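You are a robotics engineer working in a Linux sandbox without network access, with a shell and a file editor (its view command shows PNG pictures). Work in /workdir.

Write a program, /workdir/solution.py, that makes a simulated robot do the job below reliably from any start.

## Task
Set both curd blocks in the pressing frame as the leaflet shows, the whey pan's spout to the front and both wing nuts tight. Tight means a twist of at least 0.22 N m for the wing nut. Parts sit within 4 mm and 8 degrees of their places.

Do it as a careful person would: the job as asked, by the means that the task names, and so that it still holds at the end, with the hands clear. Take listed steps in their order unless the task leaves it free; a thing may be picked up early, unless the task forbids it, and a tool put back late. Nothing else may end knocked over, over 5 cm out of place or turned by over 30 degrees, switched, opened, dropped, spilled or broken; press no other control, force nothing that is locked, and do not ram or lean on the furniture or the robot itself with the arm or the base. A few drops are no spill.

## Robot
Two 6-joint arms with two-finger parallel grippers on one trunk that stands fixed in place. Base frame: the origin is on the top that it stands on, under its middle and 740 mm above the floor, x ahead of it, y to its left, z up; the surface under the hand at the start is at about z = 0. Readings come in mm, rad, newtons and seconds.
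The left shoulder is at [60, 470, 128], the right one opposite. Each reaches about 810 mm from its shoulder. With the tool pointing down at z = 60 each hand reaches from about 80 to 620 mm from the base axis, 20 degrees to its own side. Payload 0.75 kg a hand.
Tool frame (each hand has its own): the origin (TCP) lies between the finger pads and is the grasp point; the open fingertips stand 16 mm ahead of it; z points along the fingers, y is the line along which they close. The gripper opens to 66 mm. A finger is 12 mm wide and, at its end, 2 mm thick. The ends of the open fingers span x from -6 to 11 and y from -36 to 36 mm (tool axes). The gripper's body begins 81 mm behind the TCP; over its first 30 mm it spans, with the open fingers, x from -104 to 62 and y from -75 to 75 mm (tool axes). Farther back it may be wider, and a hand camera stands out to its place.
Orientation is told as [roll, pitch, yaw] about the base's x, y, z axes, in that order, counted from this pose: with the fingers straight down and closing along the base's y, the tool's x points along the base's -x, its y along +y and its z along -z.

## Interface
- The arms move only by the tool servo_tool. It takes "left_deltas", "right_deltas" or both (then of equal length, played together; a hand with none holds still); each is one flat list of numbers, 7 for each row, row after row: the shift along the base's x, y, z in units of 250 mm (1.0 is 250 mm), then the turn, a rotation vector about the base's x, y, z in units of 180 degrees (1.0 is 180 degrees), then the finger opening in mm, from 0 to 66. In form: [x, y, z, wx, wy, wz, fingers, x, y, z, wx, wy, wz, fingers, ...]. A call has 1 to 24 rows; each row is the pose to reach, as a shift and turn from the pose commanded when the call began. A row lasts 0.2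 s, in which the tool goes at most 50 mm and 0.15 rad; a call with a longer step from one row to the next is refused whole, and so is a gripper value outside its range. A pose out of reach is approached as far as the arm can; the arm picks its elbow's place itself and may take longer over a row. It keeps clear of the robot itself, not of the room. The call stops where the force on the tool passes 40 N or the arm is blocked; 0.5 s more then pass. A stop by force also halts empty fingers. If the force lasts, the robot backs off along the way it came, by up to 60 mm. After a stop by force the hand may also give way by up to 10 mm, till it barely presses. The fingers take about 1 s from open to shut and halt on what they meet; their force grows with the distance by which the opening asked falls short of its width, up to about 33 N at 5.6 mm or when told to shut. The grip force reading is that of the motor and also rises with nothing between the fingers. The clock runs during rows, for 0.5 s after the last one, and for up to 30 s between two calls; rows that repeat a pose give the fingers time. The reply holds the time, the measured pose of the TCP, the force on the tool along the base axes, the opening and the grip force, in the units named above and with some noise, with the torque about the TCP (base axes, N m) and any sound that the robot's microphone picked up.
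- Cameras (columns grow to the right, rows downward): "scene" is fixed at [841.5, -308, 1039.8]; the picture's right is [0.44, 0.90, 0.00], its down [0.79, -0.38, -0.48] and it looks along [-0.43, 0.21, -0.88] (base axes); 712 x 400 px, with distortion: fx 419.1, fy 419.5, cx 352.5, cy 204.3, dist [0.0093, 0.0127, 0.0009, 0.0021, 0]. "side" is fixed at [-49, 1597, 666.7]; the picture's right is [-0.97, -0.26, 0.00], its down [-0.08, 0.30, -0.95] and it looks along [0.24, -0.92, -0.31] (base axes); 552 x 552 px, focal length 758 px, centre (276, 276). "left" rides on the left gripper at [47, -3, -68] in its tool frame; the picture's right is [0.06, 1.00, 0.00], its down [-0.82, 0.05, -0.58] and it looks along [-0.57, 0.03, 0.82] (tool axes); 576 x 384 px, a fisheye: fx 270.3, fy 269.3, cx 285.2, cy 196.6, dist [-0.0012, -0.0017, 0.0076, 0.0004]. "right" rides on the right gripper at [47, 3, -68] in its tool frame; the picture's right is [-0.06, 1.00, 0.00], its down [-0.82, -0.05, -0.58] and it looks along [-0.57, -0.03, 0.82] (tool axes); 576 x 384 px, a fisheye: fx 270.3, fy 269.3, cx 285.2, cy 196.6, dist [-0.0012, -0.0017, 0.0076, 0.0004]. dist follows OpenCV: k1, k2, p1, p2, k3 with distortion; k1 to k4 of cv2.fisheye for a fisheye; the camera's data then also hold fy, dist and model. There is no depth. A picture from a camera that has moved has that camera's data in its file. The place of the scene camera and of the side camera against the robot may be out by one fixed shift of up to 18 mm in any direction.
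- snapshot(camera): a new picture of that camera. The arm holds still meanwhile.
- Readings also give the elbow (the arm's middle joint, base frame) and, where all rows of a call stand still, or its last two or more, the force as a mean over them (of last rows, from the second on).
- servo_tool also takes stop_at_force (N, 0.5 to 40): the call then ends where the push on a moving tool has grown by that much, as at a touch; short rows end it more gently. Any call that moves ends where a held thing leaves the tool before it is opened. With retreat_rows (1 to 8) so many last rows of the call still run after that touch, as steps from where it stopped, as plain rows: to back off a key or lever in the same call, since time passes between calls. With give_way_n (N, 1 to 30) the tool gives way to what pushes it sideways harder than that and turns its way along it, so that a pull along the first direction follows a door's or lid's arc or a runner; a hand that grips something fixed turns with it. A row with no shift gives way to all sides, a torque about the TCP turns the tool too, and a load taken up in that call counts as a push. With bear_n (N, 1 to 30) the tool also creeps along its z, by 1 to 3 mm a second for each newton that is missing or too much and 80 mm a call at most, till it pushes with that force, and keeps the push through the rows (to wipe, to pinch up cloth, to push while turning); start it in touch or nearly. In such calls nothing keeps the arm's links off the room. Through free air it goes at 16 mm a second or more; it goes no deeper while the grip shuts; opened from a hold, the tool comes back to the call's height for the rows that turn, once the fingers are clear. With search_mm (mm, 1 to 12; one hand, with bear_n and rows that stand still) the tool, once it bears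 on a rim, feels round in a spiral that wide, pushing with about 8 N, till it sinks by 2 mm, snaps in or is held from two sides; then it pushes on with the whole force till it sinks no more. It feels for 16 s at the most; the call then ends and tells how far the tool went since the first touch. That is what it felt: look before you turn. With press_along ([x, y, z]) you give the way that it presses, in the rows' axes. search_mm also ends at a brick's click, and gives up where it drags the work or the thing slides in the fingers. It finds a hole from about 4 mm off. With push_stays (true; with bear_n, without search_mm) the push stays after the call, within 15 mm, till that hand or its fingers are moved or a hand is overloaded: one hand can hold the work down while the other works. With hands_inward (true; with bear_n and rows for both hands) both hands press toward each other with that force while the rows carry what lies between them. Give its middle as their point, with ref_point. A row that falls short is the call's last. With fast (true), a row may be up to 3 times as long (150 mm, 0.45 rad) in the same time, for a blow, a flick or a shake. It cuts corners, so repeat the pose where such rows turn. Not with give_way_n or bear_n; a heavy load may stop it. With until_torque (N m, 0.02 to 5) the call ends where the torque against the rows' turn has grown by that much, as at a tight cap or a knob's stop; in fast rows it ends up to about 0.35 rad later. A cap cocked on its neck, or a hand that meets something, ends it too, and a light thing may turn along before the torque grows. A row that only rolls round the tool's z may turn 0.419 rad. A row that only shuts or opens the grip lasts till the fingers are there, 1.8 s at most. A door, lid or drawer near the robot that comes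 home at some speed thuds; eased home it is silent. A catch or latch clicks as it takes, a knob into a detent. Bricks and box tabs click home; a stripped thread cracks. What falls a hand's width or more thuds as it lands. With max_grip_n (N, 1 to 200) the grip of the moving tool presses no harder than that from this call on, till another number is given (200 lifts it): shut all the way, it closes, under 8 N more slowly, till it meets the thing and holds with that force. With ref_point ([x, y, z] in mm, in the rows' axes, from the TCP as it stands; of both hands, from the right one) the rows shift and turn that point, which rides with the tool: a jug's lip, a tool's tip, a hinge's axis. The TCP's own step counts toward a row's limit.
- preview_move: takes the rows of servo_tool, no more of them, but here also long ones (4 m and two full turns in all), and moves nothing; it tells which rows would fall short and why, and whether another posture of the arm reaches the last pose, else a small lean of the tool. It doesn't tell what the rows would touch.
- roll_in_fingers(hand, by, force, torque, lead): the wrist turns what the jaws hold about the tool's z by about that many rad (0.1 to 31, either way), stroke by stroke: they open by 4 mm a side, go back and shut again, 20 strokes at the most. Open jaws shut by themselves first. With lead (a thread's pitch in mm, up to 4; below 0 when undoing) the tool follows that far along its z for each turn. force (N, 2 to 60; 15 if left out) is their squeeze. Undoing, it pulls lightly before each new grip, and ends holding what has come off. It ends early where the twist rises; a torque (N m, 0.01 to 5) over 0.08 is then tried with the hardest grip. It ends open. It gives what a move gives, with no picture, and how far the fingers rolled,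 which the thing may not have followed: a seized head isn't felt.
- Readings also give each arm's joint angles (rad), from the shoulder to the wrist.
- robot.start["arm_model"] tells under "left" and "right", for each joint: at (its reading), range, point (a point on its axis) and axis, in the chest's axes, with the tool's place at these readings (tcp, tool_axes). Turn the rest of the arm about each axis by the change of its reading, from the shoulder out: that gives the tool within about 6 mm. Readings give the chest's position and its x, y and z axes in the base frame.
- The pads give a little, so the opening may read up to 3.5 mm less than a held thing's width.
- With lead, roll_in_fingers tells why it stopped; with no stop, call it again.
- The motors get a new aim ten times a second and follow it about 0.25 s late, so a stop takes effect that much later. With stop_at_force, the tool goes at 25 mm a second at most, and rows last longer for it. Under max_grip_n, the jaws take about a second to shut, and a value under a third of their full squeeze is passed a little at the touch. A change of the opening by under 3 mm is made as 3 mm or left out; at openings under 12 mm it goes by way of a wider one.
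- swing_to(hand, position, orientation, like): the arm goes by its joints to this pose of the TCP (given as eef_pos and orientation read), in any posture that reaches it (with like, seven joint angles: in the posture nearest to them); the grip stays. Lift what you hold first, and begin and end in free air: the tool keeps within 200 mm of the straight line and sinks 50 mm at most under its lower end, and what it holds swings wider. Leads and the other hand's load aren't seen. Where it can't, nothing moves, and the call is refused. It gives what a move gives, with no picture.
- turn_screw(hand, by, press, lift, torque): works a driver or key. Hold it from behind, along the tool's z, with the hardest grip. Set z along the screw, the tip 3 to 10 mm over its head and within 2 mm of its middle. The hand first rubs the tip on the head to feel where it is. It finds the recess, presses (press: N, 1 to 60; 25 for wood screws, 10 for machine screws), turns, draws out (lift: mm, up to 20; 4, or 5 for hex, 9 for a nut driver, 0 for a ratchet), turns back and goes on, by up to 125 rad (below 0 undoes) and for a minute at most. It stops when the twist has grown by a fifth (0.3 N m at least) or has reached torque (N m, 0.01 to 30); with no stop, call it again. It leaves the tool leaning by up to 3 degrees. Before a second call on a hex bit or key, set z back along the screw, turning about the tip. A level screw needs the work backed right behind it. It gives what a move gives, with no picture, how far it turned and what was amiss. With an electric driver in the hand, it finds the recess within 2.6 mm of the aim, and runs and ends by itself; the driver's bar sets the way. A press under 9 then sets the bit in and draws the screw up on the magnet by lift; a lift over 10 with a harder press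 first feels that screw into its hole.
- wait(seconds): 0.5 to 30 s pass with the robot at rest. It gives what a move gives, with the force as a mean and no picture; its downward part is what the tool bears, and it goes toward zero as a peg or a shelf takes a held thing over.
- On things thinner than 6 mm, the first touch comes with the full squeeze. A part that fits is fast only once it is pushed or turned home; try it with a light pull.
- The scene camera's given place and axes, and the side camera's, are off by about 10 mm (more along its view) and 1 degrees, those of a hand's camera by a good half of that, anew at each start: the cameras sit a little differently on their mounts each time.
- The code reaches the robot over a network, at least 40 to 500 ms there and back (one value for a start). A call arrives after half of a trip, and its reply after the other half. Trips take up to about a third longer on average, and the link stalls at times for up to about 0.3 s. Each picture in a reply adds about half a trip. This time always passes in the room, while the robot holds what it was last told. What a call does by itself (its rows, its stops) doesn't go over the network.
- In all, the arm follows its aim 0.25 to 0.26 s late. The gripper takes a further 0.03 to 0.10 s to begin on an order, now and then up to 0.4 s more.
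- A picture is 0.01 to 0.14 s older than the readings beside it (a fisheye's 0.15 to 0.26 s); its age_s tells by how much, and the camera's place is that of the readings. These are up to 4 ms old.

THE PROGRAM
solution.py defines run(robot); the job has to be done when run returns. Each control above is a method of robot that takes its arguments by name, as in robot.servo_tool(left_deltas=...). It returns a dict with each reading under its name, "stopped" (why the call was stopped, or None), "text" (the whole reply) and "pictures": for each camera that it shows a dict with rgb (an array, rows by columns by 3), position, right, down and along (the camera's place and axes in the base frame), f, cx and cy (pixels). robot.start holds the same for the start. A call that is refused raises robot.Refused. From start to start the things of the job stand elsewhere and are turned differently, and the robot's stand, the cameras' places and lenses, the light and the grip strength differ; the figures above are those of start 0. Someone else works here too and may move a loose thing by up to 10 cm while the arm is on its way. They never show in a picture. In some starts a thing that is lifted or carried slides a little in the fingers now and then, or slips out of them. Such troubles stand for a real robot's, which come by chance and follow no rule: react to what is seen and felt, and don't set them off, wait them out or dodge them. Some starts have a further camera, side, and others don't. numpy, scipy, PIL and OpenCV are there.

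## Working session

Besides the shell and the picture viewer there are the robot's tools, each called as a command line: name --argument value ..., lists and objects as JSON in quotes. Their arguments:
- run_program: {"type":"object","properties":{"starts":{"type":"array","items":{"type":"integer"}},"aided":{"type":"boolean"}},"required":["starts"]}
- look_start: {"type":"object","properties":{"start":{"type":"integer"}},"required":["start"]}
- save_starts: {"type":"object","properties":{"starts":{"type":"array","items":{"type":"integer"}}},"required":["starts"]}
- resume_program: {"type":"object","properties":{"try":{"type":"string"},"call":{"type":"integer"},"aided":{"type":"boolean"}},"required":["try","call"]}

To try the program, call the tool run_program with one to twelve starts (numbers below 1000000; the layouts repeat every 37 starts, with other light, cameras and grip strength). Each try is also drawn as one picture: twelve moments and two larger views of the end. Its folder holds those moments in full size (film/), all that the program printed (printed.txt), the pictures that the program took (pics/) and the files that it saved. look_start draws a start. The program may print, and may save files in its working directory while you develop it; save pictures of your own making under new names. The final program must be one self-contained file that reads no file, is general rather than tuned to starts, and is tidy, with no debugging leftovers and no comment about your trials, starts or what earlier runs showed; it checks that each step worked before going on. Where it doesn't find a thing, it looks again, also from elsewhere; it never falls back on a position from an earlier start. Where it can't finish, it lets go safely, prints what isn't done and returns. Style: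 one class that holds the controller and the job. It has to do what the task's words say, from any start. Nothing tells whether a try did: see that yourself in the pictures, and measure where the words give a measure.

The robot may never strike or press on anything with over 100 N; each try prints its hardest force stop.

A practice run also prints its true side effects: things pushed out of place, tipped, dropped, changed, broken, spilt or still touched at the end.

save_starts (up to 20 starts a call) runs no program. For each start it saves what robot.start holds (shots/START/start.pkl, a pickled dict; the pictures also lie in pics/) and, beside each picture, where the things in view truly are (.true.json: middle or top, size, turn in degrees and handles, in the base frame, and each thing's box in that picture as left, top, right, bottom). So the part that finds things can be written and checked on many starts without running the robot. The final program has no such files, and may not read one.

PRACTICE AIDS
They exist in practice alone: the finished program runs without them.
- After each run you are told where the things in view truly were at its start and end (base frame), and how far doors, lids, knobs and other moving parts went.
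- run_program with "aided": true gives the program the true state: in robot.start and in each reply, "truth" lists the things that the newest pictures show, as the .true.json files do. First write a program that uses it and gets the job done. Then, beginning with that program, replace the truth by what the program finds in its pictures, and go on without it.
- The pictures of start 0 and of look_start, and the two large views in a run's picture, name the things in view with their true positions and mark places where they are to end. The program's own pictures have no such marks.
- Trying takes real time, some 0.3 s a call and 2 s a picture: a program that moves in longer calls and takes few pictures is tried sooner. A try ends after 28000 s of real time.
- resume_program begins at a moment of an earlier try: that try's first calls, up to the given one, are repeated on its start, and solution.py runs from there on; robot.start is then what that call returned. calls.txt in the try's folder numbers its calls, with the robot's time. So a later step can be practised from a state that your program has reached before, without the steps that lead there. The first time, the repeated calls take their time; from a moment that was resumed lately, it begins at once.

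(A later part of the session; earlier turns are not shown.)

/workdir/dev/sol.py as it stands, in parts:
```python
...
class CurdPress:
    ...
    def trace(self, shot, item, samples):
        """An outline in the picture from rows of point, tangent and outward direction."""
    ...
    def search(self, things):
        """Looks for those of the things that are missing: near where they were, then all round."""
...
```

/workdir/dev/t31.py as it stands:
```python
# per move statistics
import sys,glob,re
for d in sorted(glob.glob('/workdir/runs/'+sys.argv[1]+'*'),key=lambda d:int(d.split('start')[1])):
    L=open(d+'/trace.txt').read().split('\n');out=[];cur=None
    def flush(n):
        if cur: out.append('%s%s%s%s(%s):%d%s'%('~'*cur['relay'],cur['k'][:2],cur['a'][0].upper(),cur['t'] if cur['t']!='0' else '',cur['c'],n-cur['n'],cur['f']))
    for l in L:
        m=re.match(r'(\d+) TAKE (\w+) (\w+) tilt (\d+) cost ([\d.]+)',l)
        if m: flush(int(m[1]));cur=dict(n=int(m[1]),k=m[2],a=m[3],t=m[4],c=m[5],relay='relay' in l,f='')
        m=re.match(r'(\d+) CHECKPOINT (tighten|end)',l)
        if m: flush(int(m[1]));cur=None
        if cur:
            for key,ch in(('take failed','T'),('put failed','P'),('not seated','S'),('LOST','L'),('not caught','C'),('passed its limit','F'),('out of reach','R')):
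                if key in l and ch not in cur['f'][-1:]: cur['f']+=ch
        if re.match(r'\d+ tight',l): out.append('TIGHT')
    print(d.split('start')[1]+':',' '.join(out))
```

```bash
cd /workdir/dev; export OPENBLAS_NUM_THREADS=1; python t31.py 031 2>&1 | cut -c1-260; grep -n -E "CHECKPOINT|TAKE|failed|not |tight|LOST|TEXT" ../runs/031_start69/trace.txt | grep -v "torque grew" | tail -22 | cut -c1-220
```

```text
37: paL16(1.9):35 guL24(1.0):34 moR8(0.2):27 moR8(0.1):25 cuR16(1.6):22 cuR(1.0):21 foR24(0.9):25 foR(0.4):21 spR16(0.3):27 spR(0.1):21 paL16(0.5):31 paL32(1.3):29 baL32(1.2):43 nuR(0.2):26 TIGHT ~nuR(0.1):20 nuL(0.6):30 TIGHT
38: paL16(1.8):37 guL24(1.0):22 moR8(0.3):28 moR8(0.1):23 cuR16(1.5):22 cuR(1.0):13L cuR(1.5):22 foR16(0.8):24 foR24(1.1):21 spR16(0.3):11L spR16(0.4):26 spR(0.3):23 paL16(0.5):33 paL32(1.3):34 baL24(1.5):49 nuR(0.1):31 TIGHT ~nuR(0.0):21 nuL(0.5):29 TIGHT
39: paL16(1.7):32 guL16(1.0):28 moR8(0.2):30 moR8(0.1):34 cuR16(1.6):21 cuR(1.0):22 foR16(0.7):21 foR(0.4):23 spR16(0.4):6T spR16(0.6):21 spR(0.3):25 paL16(0.5):23 paR16(0.7):21 baL24(1.2):83 nuR(0.1):32 TIGHT ~nuR(0.1):20 nuL(0.3):37 TIGHT
42: paL8(1.3):21 guL(0.1):33 moR32(1.1):30 moR32(1.1):36 ~cuR(0.0):5T ~cuR8(0.3):19 cuL(1.0):23 cuR16(1.9):23 foR32(1.4):23 foR8(1.2):23 spR40(1.2):25 spR16(0.7):23 paL(0.2):29 paL16(0.7):21 baL8(0.3):44 nuR(0.9):21L nuR(1.0):25 TIGHT ~nuR16(2.6):20 nuL(0.2):4
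47: paL16(1.8):36 guL24(1.0):37 moR16(0.3):35 moR8(0.1):22 cuR16(1.6):25 cuR(1.0):21 foR16(0.7):20 foR16(1.7):24 spR16(0.4):22 spR8(0.3):4RT spR(0.6):4RT spR16(0.9):35 paL16(0.5):28 paL32(1.3):30 baL24(1.6):59 nuR(0.2):27 TIGHT ~nuR(0.6):22 nuL(0.4):36 TIGHT
49: paL16(2.1):23 guL24(1.0):31 moR16(0.3):26 moR8(0.1):28 cuR16(1.6):23 cuR(1.0):23 foR16(0.8):21 foR24(1.1):20 spR16(0.3):28 spR(0.1):23 paL16(0.5):34 paR8(0.4):25 baL24(1.5):45 nuR(0.1):32 TIGHT ~nuR(0.0):20 nuL(0.5):29 TIGHT
61: paL16(2.7):37 guL24(1.3):26 moR8(0.2):24 moR8(0.1):23 cuR16(1.6):23 cuR(1.1):22 foR16(0.7):21 foR(0.4):21 spR16(0.3):22 spR(0.1):21 paL16(0.5):24 paL32(1.5):27 ~baL8(0.6):23 baR8(0.4):47 nuR(0.2):26 TIGHT ~nuR(0.1):20 nuL(0.7):34 TIGHT
68: ~foR(0.0):23 ~moR8(0.1):26LS ~paL(0.1):20 paR16(1.6):25 ~guL(0.1):8T ~guL(0.3):19 guR(0.2):29 moR8(0.1):23 moR8(0.3):23 cuR8(1.3):23 cuR(1.0):22 foR8(0.6):26 foR(0.4):25 spR8(0.2):25 spR(0.1):21 paL24(0.9):26 paR24(1.5):38 baL40(2.0):38 nuR(0.3):40 TIGHT ~
69: paL16(2.0):6T paL16(2.6):30 guL24(1.2):39 moR8(0.2):34 moR8(0.3):24 cuR16(1.6):22 cuR(1.0):26 foR16(0.7):27 foR(0.4):26 spR16(0.3):22 spR(0.1):20 paL16(0.5):26 paL32(1.3):37 baL32(1.5):56 nuR(0.1):26 TIGHT ~nuL32(2.2):24 nuL(0.6):152P TIGHT
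71: ~paL(0.1):19 paR8(1.6):29 ~guL(0.0):22 guR(0.2):26 moR8(0.1):28 moR8(0.3):27 cuR8(1.3):23 cuR(1.0):21 foR8(0.6):6T foR8(0.6):20 foR(0.6):20 spR8(0.2):23 spR(0.1):24 paL24(0.9):35 paL40(2.0):30 baL40(2.1):56 nuR(0.1):28 TIGHT ~nuR(0.3):24 nuL(3.6):128CF TIG
72: paL16(2.1):36 guL24(1.0):23 moR8(0.2):28 moR8(0.1):23 cuR16(1.6):23 cuR(1.0):22 foR16(0.7):21 foR(0.4):21 spR16(0.3):24 spR(0.1):21 paR16(0.4):19 paL32(1.3):35 baL32(1.6):55 nuR(0.1):46C TIGHT ~nuR(0.1):20 nuL(0.5):40 TIGHT
73: ~foR(0.0):21 ~moR8(0.2):22 paR16(1.7):35 ~guL(0.0):24 guR(0.1):24 moR8(0.1):32 moR8(0.1):34 cuR8(1.2):22 cuR(1.0):23 foR8(0.6):25 foR(0.4):25 spR8(0.2):28 spR(0.1):21 paL24(0.9):31 paL40(1.9):27 baL40(2.1):134 nuR(0.1):29 TIGHT ~nuR(0.0):20 nuL(3.7):28 TIG
227:262 TAKE spring right tilt 16 cost 0.3  lean 0 to 0 [169.4 -22.3  -0. ]
247:284 CHECKPOINT spring
248:284 TAKE spring right tilt 0 cost 0.1  lean 0 to 0 [  79.8 -241.5   -0. ]
266:304 CHECKPOINT pad
267:304 TAKE pad left tilt 16 cost 0.5  lean 0 to 0 [ 99.4 134.7  -0. ]
290:330 CHECKPOINT pad
291:330 TAKE pad left tilt 32 cost 1.3  lean 0 to 0 [138.5 329.9  -0. ]
324:367 CHECKPOINT bar
325:367 TAKE bar left tilt 32 cost 1.5  lean 0 to 0 [599.4 325.5   0. ]
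375:423 CHECKPOINT nut
376:423 TAKE nut right tilt 0 cost 0.1  lean 0 to 0 [ 196.4 -261.2   -0.1]
395:449 CHECKPOINT tighten
471:552 tight right gap 0.7
474:555 CHECKPOINT nut
475:555 TAKE nut left tilt 32 cost 2.2 relay lean 0 to 0 [ 294.3 -169.6   -0.1]
495:579 TAKE nut left tilt 0 cost 0.6  lean 0 to 0 [198.5 -59.   -0.3]
557:645 put failed nut
625:713 put failed nut
640:731 CHECKPOINT tighten
703:830 TEXT stopped in row 2 (left hand): the held thing left the tool; the commanded pose is now the measured one
706:831 tight left gap -0.6
709:836 CHECKPOINT end
```

```bash
cd /workdir/dev; cat tr.sh; grep -n -E "CHECKPOINT|TAKE|failed|not |tight|LOST|TEXT|refound" ../runs/031_start68/trace.txt | grep -v "torque grew" | tail -48 | cut -c1-220
```

```text
#!/bin/bash
# tr.sh run_start from to [width]
awk -v a=$2 -v b=$3 '{n=$1+0} n>=a&&n<=b' /workdir/runs/${1/_/_start}/trace.txt | sed 's/stops so far: [^/]*//; s/  */ /g; s/\[ /[/g; s/ \]/]/g' | grep -v 'TEXT *$' | cut -c1-${4:-150}
411:468 CHECKPOINT nut
412:468 TAKE nut right tilt 0 cost 0.3  lean 0 to 0 [ 332.8 -323.6   -0.1]
444:508 CHECKPOINT tighten
505:603 tight right gap 0.4
508:606 CHECKPOINT nut
509:606 TAKE nut right tilt 32 cost 1.2 relay lean 0 to 0 [ 179.7 -424.1   -0. ]
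511:609 TEXT right hand out of reach, approached as far as the arm can: row 8 (row 8: the arm would meet the robot's body; short by 15.0 mm and 0.0 rad)
512:609 take failed nut
513:609 TAKE nut right tilt 16 cost 1.4 relay lean 0 to 0 [ 179.  -423.8   -0. ]
515:613 TEXT right hand out of reach, approached as far as the arm can: row 7 (row 7: the arm would meet the robot's body; short by 14.0 mm and 0.0 rad)
516:613 take failed nut
517:613 TAKE nut right tilt 24 cost 1.9 relay lean 0 to 0 [ 179.2 -424.3   -0. ]
519:616 refound nut [ 179.  -424.4   -0. ] -> [ 179.  -424.5   -0. ] lean 0
520:616 take failed nut
521:616 TAKE nut right tilt 32 cost 2.1 relay lean 0 to 0 [ 179.  -424.5   -0. ]
523:618 refound nut [ 179.  -423.9   -0. ] -> [ 179.  -423.9   -0. ] lean 0
524:618 take failed nut
525:618 TAKE nut right tilt 16 cost 2.3 relay lean 0 to 0 [ 179.  -423.9   -0. ]
527:621 TEXT right hand out of reach, approached as far as the arm can: row 4 (row 4: the arm would meet the robot's body; short by 5.0 mm and 0.0 rad)
528:621 take failed nut
529:621 TAKE nut right tilt 32 cost 2.4 relay lean 0 to 0 [ 179.3 -424.7   -0. ]
531:625 TEXT right hand out of reach, approached as far as the arm can: row 5 (row 5: the arm would meet the robot's body; short by 12.0 mm and 0.0 rad)
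532:625 take failed nut
533:625 TAKE nut right tilt 32 cost 2.4 relay lean 0 to 0 [ 179. -424.   -0.]
535:629 TEXT right hand out of reach, approached as far as the arm can: row 7 (row 7: the arm would meet the robot's body; short by 5.0 mm and 0.0 rad)
536:629 take failed nut
537:629 TAKE nut right tilt 32 cost 2.4 relay lean 0 to 0 [ 179.2 -424.    -0. ]
539:633 TEXT right hand out of reach, approached as far as the arm can: row 5 (row 5: the arm would meet the robot's body; short by 6.0 mm and 0.0 rad)
540:633 take failed nut
541:633 TAKE nut right tilt 32 cost 2.4 relay lean 0 to 0 [ 179.1 -423.8   -0. ]
543:637 TEXT right hand out of reach, approached as far as the arm can: row 7 (row 7: the arm would meet the robot's body; short by 9.0 mm and 0.0 rad)
544:637 take failed nut
545:637 TAKE nut right tilt 32 cost 2.4 relay lean 0 to 0 [ 179.1 -423.5   -0. ]
547:641 TEXT right hand out of reach, approached as far as the arm can: row 8 (row 8: the arm would meet the robot's body; short by 11.0 mm and 0.0 rad)
548:641 take failed nut
549:641 TAKE nut right tilt 32 cost 2.4 relay lean 0 to 0 [ 179.  -423.8   -0. ]
551:645 TEXT right hand out of reach, approached as far as the arm can: row 6 (row 6: the arm would meet the robot's body; short by 3.0 mm and 0.0 rad)
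552:645 take failed nut
553:645 TAKE nut right tilt 32 cost 2.4 relay lean 0 to 0 [ 179.  -423.8   -0. ]
555:649 TEXT right hand out of reach, approached as far as the arm can: row 9 (row 9: the arm would meet the robot's body; short by 7.0 mm and 0.0 rad)
556:649 take failed nut
557:649 TAKE nut right tilt 32 cost 2.4 relay lean 0 to 0 [ 179.  -423.8   -0. ]
559:653 TEXT right hand out of reach, approached as far as the arm can: row 6 (row 6: the arm would meet the robot's body; short by 7.0 mm and 0.0 rad)
560:653 take failed nut
561:653 TAKE nut right tilt 32 cost 2.4 relay lean 0 to 0 [ 179.1 -423.9   -0. ]
563:657 TEXT right hand out of reach, approached as far as the arm can: row 6 (row 6: the arm would meet the robot's body; short by 3.0 mm and 0.0 rad)
564:657 take failed nut
565:659 CHECKPOINT end
```

```bash
cd /workdir/dev; ./tr.sh 031_69 400 555 170 | grep -v "torque grew" | tail -95
```

```text
 429 glide err [0.6 -0.3 -0.2] [0. -0.2 -0.5] F [0.5 0. 3.1] w 33.9 
 430 fingers 0 -> 18.7 F [1.7 -0.2 7.6]
 431 glide err [-0.2 1.1 -1.9] [-0.1 0.2 -0.2] F [0.3 -0.4 -4.1] w 18.7 
 432 look r nut sup 0.96 rel [-169.5 -109.7 -136.5] lean 0.8 yaw 5.6 inhand [0.4 -0.1 -0.7] [0.4 1. 0.4] | fr64 pa45 nu96
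432 PUT [-22.4 20.3 -7.7 9.1]
 435 look r nut sup 0.92 rel [0. 1. 61.8] lean 0.5 yaw -68.3 inhand [0.6 -0.1 -1.] [0.4 1.3 0.5] | fr99 pa81 ba53 gu75 mo58 mo85 fo92 fo81 nu92
 437 look r nut sup 0.92 rel [-0.7 -0.2 18.7] lean 0.2 yaw -68.3 inhand [0.6 -0.1 -1.1] [0.5 1.4 0.5] | fr99 pa92 ba52 gu73 mo70 mo80 fo100 fo74 sp82 sp14 nu92
 438 glide err [-0.4 0.4 1.1] [0. -0.1 0.1] F [4.2 4.8 2.] w 18.7 
 439 look r nut sup 0.94 rel [-0.5 0.4 8.7] lean 0.0 yaw -68.2 inhand [0.7 -0.2 -1.2] [0.5 1.5 0.5] | fr100 pa93 ba55 gu74 mo70 mo78 fo100 fo68 sp91 sp38 pa55 nu94
 440 glide err [-0.5 -0.2 -0.5] [0. 0. -0.1] F [1. 2.6 10.] w 18.7 
 441 look r nut sup 0.96 rel [-0.8 -0.1 -1.5] lean 0.1 yaw -68.5 inhand [1. -0.1 -1.2] [0.5 1.6 0.4] | fr100 pa94 ba58 gu73 mo79 mo76 fo98 fo80 sp85 sp41 pa51 nu96
 444 glide err [0.3 -0.2 -2.4] [-0.1 -0. -0.] F [0. 0.3 -18.] w 18.7 
 445 look r nut sup 0.98 rel [-0.2 -0.5 -2.] lean 0.2 yaw 33.2 inhand [0.7 -0.1 -2.8] [0.7 1. 0.4] | fr100 pa84 ba95 gu67 nu98 nu74
 447 fingers 33.6 -> 33.5 F [-1.9 -0.6 -1.3]
 448 glide err [-0.7 -0.1 1.1] [0. -0. -0.1] F [-6.3 -6.7 -3.8] w 33.5 
 449 look r nut sup 0.98 rel [-0.3 -0.2 -0.3] lean 0.0 yaw 33.2 | fr99 pa59 ba83 gu50 mo96 nu98 nu78
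449 CHECKPOINT tighten
 450 look r nut sup 0.96 rel [-0.2 -0.2 -0.6] lean 0.1 yaw 33.0 | fr99 pa68 ba86 gu62 mo96 nu96 nu80
 453 roll q6 -1.260 () tool [-0.6 -108.8 217.5] F [6.3 6.8 2.8] T -0.07 0.09 0.00 w 65.5 False
 454 glide err [0. -0.6 1.9] [0.1 -0.3 0.1] F [2.2 1.2 1.8] w 65.5 
 455 glide err [0.5 0.5 0.3] [-0. 0.1 -0.] F [-4.7 -5.2 -2.6] w 65.5 
 458 roll q6 2.283 (0.39,) tool [1.1 -109.1 188.] F [-0.5 -2.3 -1.5] T 0.06 -0.09 0.03 w 28.1 False
 459 fingers 66.0 -> 65.9 F [-0.3 -0.2 -0.2]
 460 look r nut sup 0.99 rel [-0.2 -0.2 -1.5] lean 0.0 yaw 56.5 | fr97 pa88 ba96 nu99 nu75
 462 roll q6 -1.660 () tool [0. -107.8 188.4] F [0.5 0.6 0.4] T -0.08 -0.01 0.03 w 65.9 False
 463 glide err [-0.3 -0.6 0.8] [0.1 -0.1 -0.2] F [6.1 6.7 2.3] w 65.9 
 466 roll q6 2.286 (0.39,) tool [0.4 -109.9 187.5] F [-1.1 -4.3 -1.4] T 0.08 -0.12 0.03 w 27.7 False
 467 fingers 66.0 -> 65.5 F [0. -0.5 -1.2]
 468 look r nut sup 0.98 rel [-0.1 -0.2 -2.5] lean 0.0 yaw 59.5 | fr98 pa91 ba100 gu71 nu98 nu70
 470 roll q6 -1.716 () tool [0.5 -108.3 188.] F [2.7 3.7 1.3] T -0.07 0.04 0.01 w 65.5 False
 471 glide err [-0.9 -1. -0.6] [-0.1 0.3 -0.1] F [-1.8 -1. 0.9] w 65.5 
 474 roll q6 2.281 (0.39,) tool [-1. -109.4 185.5] F [-1.4 -1.8 -1.7] T 0.05 -0.12 0.01 w 28.5 False
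 475 fingers 66.0 -> 65.9 F [1. -0.3 -0.1]
 476 look r nut sup 0.98 rel [-0.1 -0.2 -3.4] lean 0.0 yaw 61.4 | fr97 pa95 ba100 gu50 mo91 nu98 nu74
 478 roll q6 -1.744 () tool [-0.9 -109.4 185.8] F [-2.2 -2.1 -2.2] T 0.14 -0.10 -0.02 w 65.9 False
 481 roll q6 2.285 (0.39,) tool [-1. -109.3 186.5] F [-2. -1.1 -0.5] T 0.08 -0.12 -0.01 w 28.5 False
 482 fingers 66.0 -> 65.9 F [-0.8 -1.3 -1.1]
 483 look r nut sup 0.97 rel [-0.2 -0.2 -4.3] lean 0.0 yaw 61.3 | fr98 pa90 ba98 gu66 nu97 nu75
 485 roll q6 -1.745 () tool [-0.6 -109.5 186.9] F [1.5 1.9 0.3] T -0.02 0.03 -0.02 w 65.9 False
 486 glide err [-0.1 -0.6 0.] [0.1 -0. -0.1] F [1. 1.3 1.6] w 65.9 
 489 roll q6 2.288 (0.39,) tool [0.4 -109.6 183.9] F [-1.6 -2.4 -1.2] T 0.06 -0.10 0.05 w 28.5 False
 490 fingers 66.0 -> 65.9 F [0.1 -0.9 -1.5]
 491 look r nut sup 0.97 rel [-0.1 -0.1 -5.2] lean 0.0 yaw 60.4 | fr98 pa88 ba99 gu43 nu97 nu76
 493 roll q6 -1.726 () tool [0.4 -108.6 184.4] F [2.4 1.9 -0.6] T -0.06 0.04 0.01 w 65.9 False
 494 glide err [0. -0.8 -2.] [-0.3 0.3 -0.4] F [-3.5 -2.8 -0.1] w 65.9 
 495 glide err [1. 0.4 -0.4] [0. 0. 0.] F [0. -0.3 -3.] w 65.9 
 498 roll q6 2.288 (0.39,) tool [1.7 -108.6 182.8] F [2.4 2.5 3.6] T -0.10 0.04 0.02 w 28.5 False
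 499 fingers 66.0 -> 65.9 F [0.9 0.6 -0.3]
 500 look r nut sup 0.98 rel [-0.2 -0.2 -6.1] lean 0.0 yaw 54.1 | fr98 pa87 ba98 nu98 nu79
 502 roll q6 -1.616 () tool [0.9 -107.4 182.9] F [0. -0.2 -0.8] T 0.08 -0.10 0.01 w 65.9 False
 505 roll q6 2.285 (0.39,) tool [1.8 -108.9 183.4] F [2. -0.3 0.1] T -0.09 0.03 0.00 w 28.5 False
 506 fingers 66.0 -> 65.9 F [0.9 1.4 -0.2]
 507 look r nut sup 0.93 rel [-0.1 -0.2 -7.] lean 0.0 yaw 55.4 | fr98 pa87 ba98 nu93 nu75
 509 roll q6 -1.639 () tool [0.6 -106.6 183.7] F [-0.3 1.2 -1.4] T 0.05 -0.06 -0.02 w 65.9 False
 510 glide err [0.6 0.5 1.8] [0.2 -0.1 -0.1] F [3.2 3.8 2.4] w 65.9 
 511 glide err [-0. -0.1 -0.6] [0. 0. 0.1] F [0.7 1.8 2.5] w 65.9 
 515 roll q6 2.295 (0.08,) tool [0.4 -109.5 181.1] F [-0.3 -0.8 -0.6] T 0.06 -0.09 0.02 w 28.5 False
 516 fingers 66.0 -> 65.9 F [0.2 0.8 -1.8]
 517 look r nut sup 0.97 rel [-0.1 -0.2 -7.9] lean 0.0 yaw 60.0 | fr91 pa82 ba98 gu52 mo96 nu97 nu70
 519 roll q6 -1.717 () tool [-0.3 -108. 181.7] F [2. 2.2 0.9] T -0.05 0.03 0.01 w 65.9 False
 520 glide err [0.2 -0.1 -0.1] [-0. 0.3 0.1] F [-6.2 -6.4 -2.9] w 65.9 
 523 roll q6 1.436 (0.08,) tool [1. -109.4 180.5] F [-2.6 -2.7 -2.2] T 0.10 -0.09 0.01 w 28.1 True
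 524 roll q6 1.457 () tool [1.7 -109.3 180.4] F [3.1 2.5 2.6] T -0.09 0.13 0.04 w 28.1 False
 525 roll q6 1.480 () tool [1.4 -109.2 180.3] F [-0.2 -1.9 -3.5] T 0.05 -0.09 0.11 w 28.9 False
 526 roll q6 1.501 () tool [1.4 -109.4 180.3] F [-1.7 -1.4 -2.3] T 0.05 0.03 0.20 w 28.9 False
 527 roll q6 1.529 () tool [1.2 -109.4 180.3] F [-2.2 -1.8 -5.3] T 0.13 -0.20 0.27 w 28.9 False
 528 roll q6 1.562 () tool [1.2 -109.5 180.3] F [-2.1 -2.3 -2.6] T 0.09 0.11 0.29 w 28.9 False
 529 roll q6 1.588 () tool [1.2 -109.5 180.3] F [0.6 0.1 3.5] T -0.11 -0.06 0.33 w 28.9 False
 530 roll q6 1.618 () tool [1.2 -109.6 180.4] F [1. -0.8 -0.1] T -0.09 -0.01 0.31 w 28.9 False
 531 roll q6 1.655 () tool [1.2 -109.7 180.3] F [-1.5 -2.1 -2.7] T 0.08 0.09 0.34 w 28.9 False
 532 roll q6 1.677 () tool [1.1 -109.7 180.3] F [0.3 -0.5 4.] T -0.07 -0.05 0.28 w 28.9 False
 533 roll q6 1.710 () tool [1.1 -109.6 180.4] F [-0.8 -1.1 -1.6] T 0.06 0.11 0.32 w 28.9 False
 534 roll q6 1.731 () tool [1.2 -109.6 180.4] F [-0.6 -0.7 3.1] T -0.09 -0.03 0.35 w 28.9 False
 535 roll q6 1.761 () tool [1. -109.7 180.4] F [-1.9 -2.3 -1.9] T 0.07 0.14 0.47 w 28.9 False
 536 roll q6 1.792 () tool [1. -109.7 180.4] F [1.2 0. 4.8] T -0.13 0.12 0.46 w 28.9 False
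 537 roll q6 1.822 () tool [0.9 -109.7 180.4] F [1. 0.6 6.3] T -0.14 0.20 0.48 w 28.9 False
 538 roll q6 1.672 () tool [0.3 -109.2 180.3] F [-0.7 0.5 0.3] T -0.04 0.00 -0.01 w 28.1 False
 539 fingers 66.0 -> 65.9 F [3.2 3.4 2.9]
 540 look r nut sup 0.98 rel [-0. -0.2 -8.8] lean 0.1 yaw 88.4 | fr97 pa95 ba60 gu67 mo39 fo94 sp99 nu98 nu72
 541 roll q6 0.922 () tool [-0.4 -108.4 179.9] F [-2.5 -1.6 -1.3] T 0.07 -0.10 -0.03 w 65.9 False
 543 roll q6 1.838 (0.08,) tool [0.1 -109.8 180.4] F [-3.1 -3.1 -1.6] T 0.11 -0.11 0.04 w 28.1 True
 544 roll q6 1.857 () tool [0.3 -109.8 180.5] F [-1.4 -1.7 -1.] T 0.06 -0.02 0.08 w 28.5 False
 545 roll q6 1.873 () tool [0.2 -109.6 180.7] F [-1. -2.3 -1.9] T 0.08 0.06 0.38 w 28.5 False
 546 roll q6 1.892 () tool [0.2 -109.6 180.7] F [0.9 0.8 2.7] T -0.13 0.09 0.37 w 28.5 False
 547 roll q6 1.920 () tool [0.2 -109.7 180.7] F [-2.1 -1.8 -5.1] T 0.08 -0.05 0.42 w 28.5 False
 548 roll q6 1.950 () tool [0.1 -109.8 180.6] F [-1.8 -2.6 0.] T 0.14 0.11 0.42 w 28.5 False
 549 roll q6 1.981 () tool [0.1 -109.8 180.6] F [1.3 0.3 7.9] T -0.11 0.21 0.42 w 28.5 False
 550 roll q6 2.011 () tool [-0. -109.8 180.6] F [-2.1 -2.8 2.] T 0.09 0.19 0.52 w 28.5 False
 551 roll q6 1.862 () tool [-0. -109.4 180.7] F [0.5 0.8 1.3] T -0.08 0.05 0.00 w 28.1 False
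 552 fingers 66.0 -> 65.9 F [-0.6 0. 0.7]
552 tight right gap 0.7
 553 look r nut sup 0.99 rel [-0. -0.2 -8.9] lean 0.0 yaw 77.2 | fr100 pa95 ba62 gu49 mo21 nu99 nu73
 555 glide err [0.1 -0.5 0.] [-0.1 -0.2 -0.2] F [-1.7 -2.2 -3.] w 65.9 
555 CHECKPOINT nut
555 TAKE nut left tilt 32 cost 2.2 relay lean 0 to 0 [294.3 -169.6 -0.1]
```

```bash
cd /workdir; ls runs/031_start69 runs/031_start69/film; tail -5 runs/031_start69/printed.txt; sed -n 1,3p runs/031_start69/calls.txt; cat dev/look.py
```

```text
runs/031_start69:
calls.txt
film
film.png
log.pkl
notes.pkl
pics
printed.txt
solution.py
trace.txt

runs/031_start69/film:
00_0s.png
01_62s.png
02_102s.png
03_166s.png
04_236s.png
05_365s.png
06_502s.png
07_736s.png
08_865s.png
09_1067s.png
10_1249s.png
11_1511s.png
calls 836 cpu 113 15 2
1 0.9 s swing_to
2 3.7 s servo_tool
3 4.0 s snapshot
# python look.py run n1 n2 ... [s=scale] [crop=x0,y0,x1,y1] : draws the fits of these looks
from viz import *
import sys,glob
opt=dict(a.split('=') for a in sys.argv[2:] if '=' in a);sc=float(opt.get('s',1));ims=[]
for a in [a for a in sys.argv[1:] if '=' not in a]:
    if '_' in a:
        run='/workdir/runs/'+a.replace('_','_start');log=pickle.load(open(run+'/log.pkl','rb'));notes,pts=pickle.load(open(run+'/notes.pkl','rb'));first=max(pts)-(len(log)-1);continue
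    n=int(a)
    while log[n-first][0]!='snapshot': n-=1
    name,kw,rep=log[n-first];im=unpack(rep)['pictures'][kw['camera']]['rgb']
    if sc!=1: im=cv2.resize(im,None,fx=sc,fy=sc,interpolation=cv2.INTER_CUBIC)
    if n in notes and 'raw' not in opt:
        for kind,sup,px,found,nor,score in notes[n]['out']:
            for u,w,d in zip(px,score,((px-found)*nor).sum(1)): cv2.circle(im,tuple(int(x) for x in((u+.5)*sc-.5)*8),6,(255,0,0) if w<.25 else (0,255,0) if abs(d)<1 else (255,0,255),-1,cv2.LINE_AA,3)
    im=np.ascontiguousarray(im[::-1,::-1])
    if 'crop' in opt: x0,y0,x1,y1=(int(int(v)*sc) for v in opt['crop'].split(','));im=np.ascontiguousarray(im[y0:y1,x0:x1])
    cv2.putText(im,str(n),(5,18),0,.6,(255,255,0),2);ims.append(im)
save('look',tile(ims,int(opt.get('cols',2 if len(ims)>1 else 1))))
```

```bash
cd /workdir/dev; cat > t57.py <<'E'
# tightening summary per nut
import sys,glob,re
for d in sorted(glob.glob('/workdir/runs/%s_start*'%sys.argv[1])):
    L=open(d+'/trace.txt').read().split('\n');on=False
    for l in L:
        if 'CHECKPOINT tighten' in l: on=True;z=[];T=[];n=0;continue
        if on and 'CHECKPOINT' in l:
            on=False;print(d[-2:],n,'z',' '.join(z[:2]+['..']+z[-4:]),'| T',' '.join(T))
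        if on:
            m=re.search(r'rel \[ *(\S+) +(\S+) +(\S+?) *\] lean \S+ yaw (\S+)',l)
            if m: z.append('%s@%d'%(m[3],float(m[4])))
            m=re.search(r'roll q6 (\S+) \((.*?)\) .* T \S+ \S+ (\S+) w (\S+) (\w+)',l)
            if m and m[2]: n+=1
            if m and m[5]=='True': T.append('[%s]'%m[1][:4])
            elif m and not m[2] and float(m[4])<40: T.append(m[3].replace('0.','.'))
E
python t57.py 031
```

```text
37 11 z -0.7@35 -1.8@59 .. -7.7@60 -8.6@62 -9.3@61 -9.8@-72 | T [1.44] .02 .04 .42 .51 -.02
37 11 z -0.8@-69 -1.9@-43 .. -8.4@-41 -9.2@-45 -10.@-44 -10.6@2 | T [1.45] -.02 .07 .41 .50 -.04
38 11 z -0.6@34 -1.5@60 .. -7.5@59 -8.4@59 -9.2@60 -9.8@-76 | T [1.50] .03 .10 .29 .54 .00
38 11 z -0.7@-70 -1.8@-43 .. -8.4@-43 -9.1@-47 -9.9@-43 -10.2@1 | T [1.44] .07 .30 .43 .51 -.04
39 11 z -0.6@30 -1.5@55 .. -8.1@56 -8.8@56 -9.6@56 -10.@-73 | T [1.35] .04 .19 .43 .49 .58 .00
39 11 z -0.4@-71 -1.8@-51 .. -8.3@-44 -9.2@-45 -9.9@-43 -10.3@0 | T [1.42] -.01 .05 .45 .49 .59 .00
42 11 z -0.4@39 -1.4@63 .. -7.9@64 -8.7@63 -9.5@62 -10.2@-65 | T [1.37] .00 .21 .42 .50 .53 -.03
42 11 z -0.7@-63 -1.7@-39 .. -8.@-39 -8.8@-38 -9.6@-36 -10.2@-3 | T [1.67] .04 .20 .36 .42 .53 -.03
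47 11 z -0.5@28 -1.7@55 .. -7.9@54 -8.7@54 -9.5@49 -10.@-73 | T [1.33] .05 .09 .41 .55 .04
47 12 z -0.6@-75 -1.6@-49 .. -8.4@-51 -9.2@-49 -9.9@-50 -10.1@29 | T [0.82] .00 .00 .01 .05 .25 .60 .03
49 11 z -0.5@28 -1.5@55 .. -7.8@54 -8.6@53 -9.4@53 -9.9@-74 | T [1.31] .01 .03 .28 .49 .54 .01
49 11 z -1.3@-72 -2.2@-46 .. -7.9@-46 -8.7@-46 -9.4@-47 -10.1@1 | T [1.42] .03 .25 .42 .52 .00
61 11 z -0.5@26 -1.6@52 .. -7.8@51 -8.6@50 -9.4@52 -9.9@-73 | T [1.29] -.03 .09 .40 .55 .01
61 11 z -0.7@-63 -1.8@-37 .. -8.1@-36 -8.9@-38 -9.8@-36 -10.3@1 | T [1.55] .05 .16 .48 .50 .59 -.05
68 11 z -0.5@27 -1.5@51 .. -7.6@50 -8.3@50 -9.1@53 -9.7@-86 | T [1.53] .00 .09 .35 .51 .01
69 10 z -0.6@33 -1.5@56 .. -7.@55 -7.9@60 -8.8@88 -8.9@77 | T [1.43] .04 .11 .20 .27 .29 .33 .31 .34 .28 .32 .35 .47 .46 .48 -.01 [1.83] .08 .38 .37 .42 .42 .42 .52 .00
69 11 z -0.8@-68 -2.@-44 .. -8.6@-45 -9.4@-49 -10.1@-45 -10.6@-3 | T [1.52] .00 .07 .14 .38 .58 [1.47]
71 11 z -0.7@26 -1.7@53 .. -8.@51 -8.7@53 -9.5@50 -10.1@-79 | T [1.39] .01 .08 .29 .45 .52 [1.35]
71 12 z -0.2@-74 -1.@-53 .. -7.8@-46 -8.6@-46 -9.4@-47 -10.2@-47 | T [2.25] .26 .31 .36 .47 .53 -.01
72 11 z -0.5@26 -1.5@49 .. -7.6@50 -8.5@49 -9.3@51 -9.9@-72 | T [1.27] -.02 .08 .37 .51 .01
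72 11 z -0.7@-70 -1.9@-49 .. -8.@-46 -8.8@-56 -9.4@-48 -10.@-29 | T [1.99] .07 .35 .42 .52 -.03
73 11 z -0.8@19 -1.7@43 .. -7.6@41 -8.4@45 -9.1@44 -9.8@-78 | T [1.27] .02 .10 .43 .52 .02
73 11 z -0.5@-74 -1.8@-56 .. -8.2@-53 -9.@-49 -9.7@-53 -10.2@-1 | T [1.40] .07 .09 .33 .43 .44 .54 -.04
```

View /workdir/runs/031_start69/film.png

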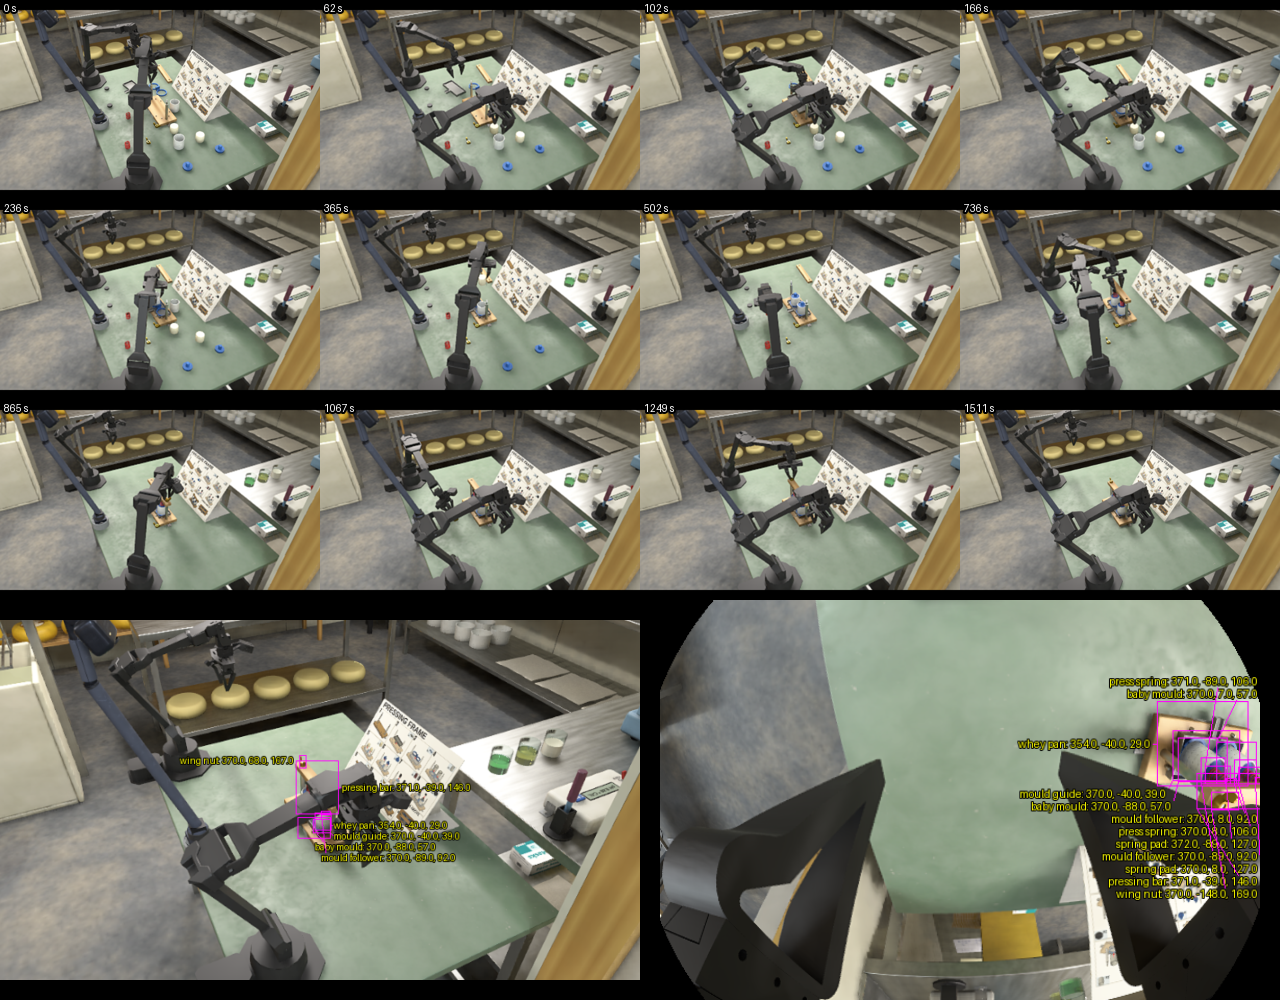

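```bash
cd /workdir/dev; ./tr.sh 031_69 385 424 190; ./tr.sh 031_69 579 735 170 | grep -E "look|fail|PUT" | cut -c1-170 | awk 'NR%3==0' | head -40
```

```text
 385 look r bar sup 0.82 rel [-0.8 1. 35.1] lean 0.2 yaw -0.1 inhand [-0.2 0.1 0.5] [-0.2 0.4 0.2] | fr93 pa67 ba82 gu80 mo72 mo63 fo99 fo100 sp82 sp79 pa100 pa100 nu90 nu92
 386 glide err [-0.2 0.3 -0.4] [0.1 0. 0.1] F [-4.9 6.9 -3.7] w 35.5 
 387 look r bar sup 0.84 rel [-0.4 0.3 34.] lean 0.0 yaw 0.1 inhand [-0.1 0.1 0.6] [-0.2 0.4 0.2] | fr89 pa71 ba84 gu78 mo73 mo68 fo90 fo98 sp82 sp85 pa100 pa95 nu90 nu92
 388 glide err [1. 0.4 -0.2] [-0.1 0.1 0.] F [-6. 7.3 -4.1] w 35.5 
 389 look r bar sup 0.83 rel [0.8 0.4 34.3] lean 0.2 yaw 0.0 inhand [-0.1 0.1 0.6] [-0.3 0.4 0.2] | fr89 pa70 ba83 gu78 mo74 mo68 fo90 fo98 sp81 sp90 pa96 pa100 nu92 nu82
 390 glide err [1.3 0.4 0.3] [-0.1 -0. 0.1] F [-0.3 2. -2.4] w 35.5 
 391 look r bar sup 0.82 rel [1.3 0.5 34.7] lean 0.1 yaw 0.1 inhand [-0. 0.1 0.6] [-0.2 0.4 0.3] | fr84 pa75 ba82 gu78 mo79 mo61 fo90 fo89 sp84 sp92 pa100 pa100 nu95 nu83
 392 glide err [1. 0.7 0.3] [0.1 -0.1 0.1] F [1.1 -1.3 -1.8] w 35.5 
 393 look r bar sup 0.81 rel [1. 0.8 34.7] lean 0.2 yaw 0.2 inhand [-0. 0.1 0.6] [-0.2 0.4 0.3] | fr86 pa70 ba81 gu84 mo71 mo66 fo90 fo96 sp86 sp88 pa96 pa100 nu92 nu81
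 394 glide err [0.3 0.7 0.7] [0.2 -0.1 -0.1] F [1.3 -2.3 -2.1] w 35.5 
 395 look r bar sup 0.87 rel [0.3 0.7 35.2] lean 0.2 yaw -0.1 inhand [-0.1 0.1 0.6] [-0.3 0.4 0.2] | fr89 pa73 ba87 gu75 mo67 mo67 fo90 fo97 sp86 sp85 pa100 pa100 nu92 nu89
 396 glide err [-0.2 0.4 0.3] [0. -0.2 -0.3] F [3.9 -5.3 0.2] w 35.5 
 397 look r bar sup 0.83 rel [-0.2 0.4 34.8] lean 0.2 yaw -0.2 inhand [-0.1 0.1 0.6] [-0.3 0.4 0.3] | fr84 pa73 ba83 gu75 mo68 mo66 fo100 fo88 sp84 sp91 pa90 pa96 nu95 nu88
 398 glide err [0.2 0.2 -1.7] [0.1 -0.1 -0.2] F [1.6 -1. 1.5] w 35.5 
 399 look r bar sup 0.83 rel [0.1 0.3 22.6] lean 0.2 yaw -0.2 inhand [-0.1 0.1 0.5] [-0.3 0.4 0.2] | fr84 pa74 ba83 gu76 mo63 mo64 fo100 fo97 sp83 sp92 pa95 pa100 nu92 nu93
 400 glide err [0.7 0.1 -0.4] [0.1 -0. 0.1] F [-4.9 6.1 -4.5] w 35.5 
 401 look r bar sup 0.84 rel [0.7 0.2 23.1] lean 0.2 yaw 0.1 inhand [-0.1 0.1 0.5] [-0.3 0.4 0.2] | fr90 pa76 ba84 gu80 mo65 mo66 fo100 fo88 sp83 sp92 pa95 pa100 nu95 nu85
 402 glide err [0.2 0.6 -0.5] [0.3 0. 0.2] F [7.1 -8.1 0.1] w 35.5 
 403 look r bar sup 0.82 rel [0.3 0.7 22.5] lean 0.3 yaw 0.2 inhand [-0.2 0.1 0.5] [-0.3 0.4 0.2] | fr85 pa74 ba82 gu75 mo63 mo67 fo100 fo98 sp82 sp92 pa95 pa95 nu95 nu88
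 404 glide err [0.3 0.9 -0.2] [0.3 -0.1 0.1] F [2.3 -3.6 -1.4] w 35.5 
 405 look r bar sup 0.83 rel [0.3 0.9 22.8] lean 0.3 yaw 0.1 inhand [-0.2 0.1 0.5] [-0.4 0.4 0.2] | fr89 pa72 ba83 gu79 mo64 mo66 fo100 fo96 sp80 sp93 pa100 pa99 nu92 nu85
 406 glide err [0.5 0.9 -0.4] [0. -0. 0.] F [2.9 -3.6 -0.2] w 35.5 
 407 look r bar sup 0.81 rel [0.5 0.9 22.6] lean 0.0 yaw 0.0 inhand [-0.2 0.1 0.5] [-0.4 0.4 0.2] | fr88 pa75 ba81 gu82 mo63 mo66 fo100 fo96 sp80 sp85 pa100 pa100 nu92 nu87
 408 glide err [0.9 -0.7 -0.6] [0.3 0.1 0.2] F [-6. 8.3 -4.2] w 35.5 
 409 look r bar sup 0.80 rel [1. -0.6 22.3] lean 0.3 yaw 0.2 inhand [-0.2 0.1 0.5] [-0.4 0.4 0.2] | fr87 pa72 ba80 gu77 mo69 mo64 fo100 fo98 sp83 sp82 pa100 pa100 nu95 nu86
 410 glide err [0.5 0. -2.2] [0. 0. -0.] F [7. -8.8 2.] w 35.5 
 411 look r bar sup 0.82 rel [0.7 -0.1 21.] lean 0.1 yaw 0.0 inhand [-0.2 0.1 0.5] [-0.4 0.4 0.2] | fr87 pa72 ba82 gu82 mo64 mo66 fo100 fo97 sp75 sp92 pa96 pa99 nu92 nu91
 412 glide err [1.1 0.2 2.4] [-0. 0. 0.1] F [-1.7 -0.1 -5.1] w 35.5 
 413 look r bar sup 0.87 rel [1. 0.3 25.4] lean 0.1 yaw 0.1 inhand [-0.2 0.1 0.5] [-0.4 0.4 0.2] | fr87 pa72 ba87 gu78 mo67 mo68 fo100 fo98 sp83 sp78 pa99 pa99 nu92 nu84
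 414 glide err [0.7 0.1 1.2] [-0.4 -0.3 -0.1] F [4.9 -7.7 2.5] w 35.5 
 415 look r bar sup 0.87 rel [0.3 0.6 14.] lean 2.3 yaw -0.5 inhand [0.4 -0.4 0.6] [-0.4 3. -0.3] | fr86 pa74 ba87 gu77 mo62 mo65 fo100 fo97 sp87 sp87 pa91 pa89 nu92 nu87
 416 glide err [0.8 -0.3 1.6] [0.2 -0.3 -0.1] F [5.6 -8.3 1.3] w 35.5 
 417 look r bar sup 0.77 rel [0.5 0.3 13.7] lean 1.0 yaw -0.4 inhand [0.4 -0.1 0.5] [-0.5 3.5 -0.3] | fr84 pa73 ba77 gu81 mo66 mo62 fo100 fo96 sp86 sp84 pa86 pa94 nu95 nu91
 418 glide err [0.5 0. 12.9] [-0.7 -0.7 -0.2] F [3.9 -2.6 7.1] w 35.5 
 419 glide err [0.5 0. 12.8] [-1. -0.5 -0.2] F [-1.5 6.7 11.6] w 35.5 
 420 glide err [0.6 0.1 7.6] [-0.6 -0.4 -0.2] F [0.2 3.5 11.6] w 35.5 
 421 fingers 51 -> 51.5 F [0.5 -1.1 1.6]
 422 glide err [0.5 -0.6 -2.6] [0.1 -0.2 -0.2] F [-0.2 0. -3.1] w 51.5 
 423 look l bar sup 0.61 rel [-0.2 -0.2 0.1] lean 0.0 yaw 0.7 | fr97 pa63 ba61 mo0 mo0 nu100 nu82
423 CHECKPOINT nut
423 TAKE nut right tilt 0 cost 0.1 lean 0 to 0 [196.4 -261.2 -0.1]
 584 look l nut sup 0.94 rel [-169.8 -123.9 -164.6] lean 0.1 yaw 45.1 | fr57 pa34 nu94
 591 look l nut sup 0.96 rel [-1.2 0.7 69.6] lean 0.9 yaw 13.3 inhand [1.5 -0. 1.] [0.3 1.3 0.5] | fr100 pa37 ba50 gu85 mo79 nu96
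 597 look l nut sup 0.51 rel [0.6 0.6 8.6] lean 0.3 yaw 13.3 inhand [1.6 -0.1 0.7] [0.4 1.4 0.5] | fr87 pa100 ba94 gu69 nu51
 603 look l nut sup 0.54 rel [0.7 0.2 8.] lean 0.2 yaw 13.3 inhand [1.5 -0.1 0.6] [0.4 1.2 0.4] | fr88 pa100 ba88 gu56 nu54
 609 look l nut sup 0.55 rel [-0.4 -0.8 7.] lean 1.4 yaw 12.9 inhand [1.6 -0.1 0.5] [0.3 1.2 0.4] | fr52 pa90 ba72 gu77 mo89 nu55
 615 look l nut sup 0.55 rel [-0.3 -0.2 5.8] lean 0.9 yaw 13.2 inhand [1.6 -0.1 0.4] [0.3 1.1 0.4] | fr72 pa100 ba68 gu65 nu55
 621 look l nut sup 0.55 rel [1.5 0.2 6.7] lean 0.1 yaw 13.2 inhand [1.5 -0.1 0.4] [0.3 1.2 0.3] | fr90 pa91 ba94 gu67 nu55
 627 look l nut sup 0.55 rel [-1.1 -0.9 5.9] lean 0.2 yaw 12.9 inhand [1.6 -0.2 0.4] [0.4 1.3 0.2] | fr68 pa94 ba80 gu61 nu55
 633 look l nut sup 0.54 rel [-1.1 0.3 4.2] lean 0.8 yaw 13.3 inhand [1.7 -0.2 0.4] [0.4 1.4 0.] | fr62 pa95 ba74 gu71 mo76 nu54
 639 look l nut sup 0.47 rel [0.3 1. 3.9] lean 0.5 yaw 13.4 inhand [1.9 -0.2 0.3] [0.4 1.5 -0.1] | fr93 pa95 ba78 gu88 nu47
 645 look l nut sup 0.56 rel [0.6 -1.4 4.] lean 0.5 yaw 13.1 inhand [2.2 -0.2 0.3] [0.3 1.5 -0.3] | fr88 pa94 ba76 gu66 nu56
 647 look l nut sup 0.61 rel [0.9 -1.5 34.6] lean 1.0 yaw 12.8 inhand [1.6 0. 1.] [0.3 2.8 -0.1] | fr83 pa95 ba77 gu67 mo75 nu61
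 653 look l nut sup 0.48 rel [-0.3 -0.5 7.3] lean 0.2 yaw 12.3 inhand [1.9 -0. 1.1] [0.5 4.3 0.1] | fr77 pa94 ba74 gu60 nu48
 659 look l nut sup 0.47 rel [-0.1 -0.6 6.7] lean 0.3 yaw 12.8 inhand [2.1 -0.2 1.] [0.5 4.9 0.1] | fr94 pa96 ba80 gu78 nu47
 665 look l nut sup 0.43 rel [-0.3 0.2 6.8] lean 0.0 yaw 12.5 inhand [2.3 -0.2 0.9] [0.6 5.5 0.2] | fr95 pa94 ba79 gu75 mo83 nu43
 671 look l nut sup 0.44 rel [1. -0.8 7.3] lean 0.3 yaw 12.6 inhand [2.4 -0.2 0.8] [0.6 5.8 0.3] | fr92 pa93 ba82 gu73 mo68 nu44
 677 look l nut sup 0.45 rel [1.4 0.2 10.2] lean 0.3 yaw 12.4 inhand [2.5 -0.2 0.8] [0.6 6.2 0.3] | fr91 pa92 ba89 gu62 nu45
 683 look l nut sup 0.43 rel [1.3 0.3 8.] lean 0.1 yaw 12.5 inhand [2.5 -0.2 0.8] [0.6 6.5 0.3] | fr97 pa92 ba72 nu43
 689 look l nut sup 0.43 rel [-0.1 0.3 7.4] lean 0.2 yaw 12.7 inhand [2.6 -0.2 0.8] [0.7 6.7 0.2] | fr96 pa96 ba83 gu81 mo74 nu43
 695 look l nut sup 0.43 rel [-0.8 0.1 5.7] lean 0.9 yaw 12.3 inhand [2.7 -0.2 0.8] [0.7 6.9 0.2] | fr55 pa95 ba75 gu78 mo75 nu43
 701 look l nut sup 0.44 rel [0.4 1.2 6.5] lean 0.3 yaw 12.4 inhand [2.7 -0.2 0.8] [0.7 7.1 0.1] | fr99 pa97 ba81 gu86 nu44
 707 look l nut sup 0.41 rel [1.3 -1.2 9.] lean 0.4 yaw 12.2 inhand [2.8 -0.2 0.7] [0.7 7.2 0.2] | fr94 pa93 ba70 gu69 mo78 nu41
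 713 look l nut sup 0.47 rel [-0.1 -1.1 5.3] lean 0.8 yaw 12.2 inhand [2.9 -0.2 0.7] [0.7 7.3 0.2] | fr76 pa93 ba63 gu59 mo59 nu47
 715 look l nut sup 0.67 rel [-0.1 -1.1 35.1] lean 1.3 yaw 15.4 inhand [2.5 0. 1.5] [0.8 8.6 0.6] | fr98 pa93 ba84 gu62 mo77 nu67
 721 look l nut sup 0.44 rel [-0.5 0.3 8.7] lean 0.3 yaw 14.9 inhand [2.8 -0.1 1.5] [0.9 10.1 0.3] | fr100 pa91 ba61 gu69 mo63 nu44
 731 look l nut sup 0.92 rel [-0.8 0.2 -0.2] lean 0.0 yaw -68.8 | fr100 pa100 ba78 gu80 mo80 mo82 fo89 fo81 nu93 nu92
```

```bash
cd /workdir/dev; export OPENBLAS_NUM_THREADS=1; python look.py 031_69 418 423 540 600 713 831 cols=2
```

```text
(no output)
```

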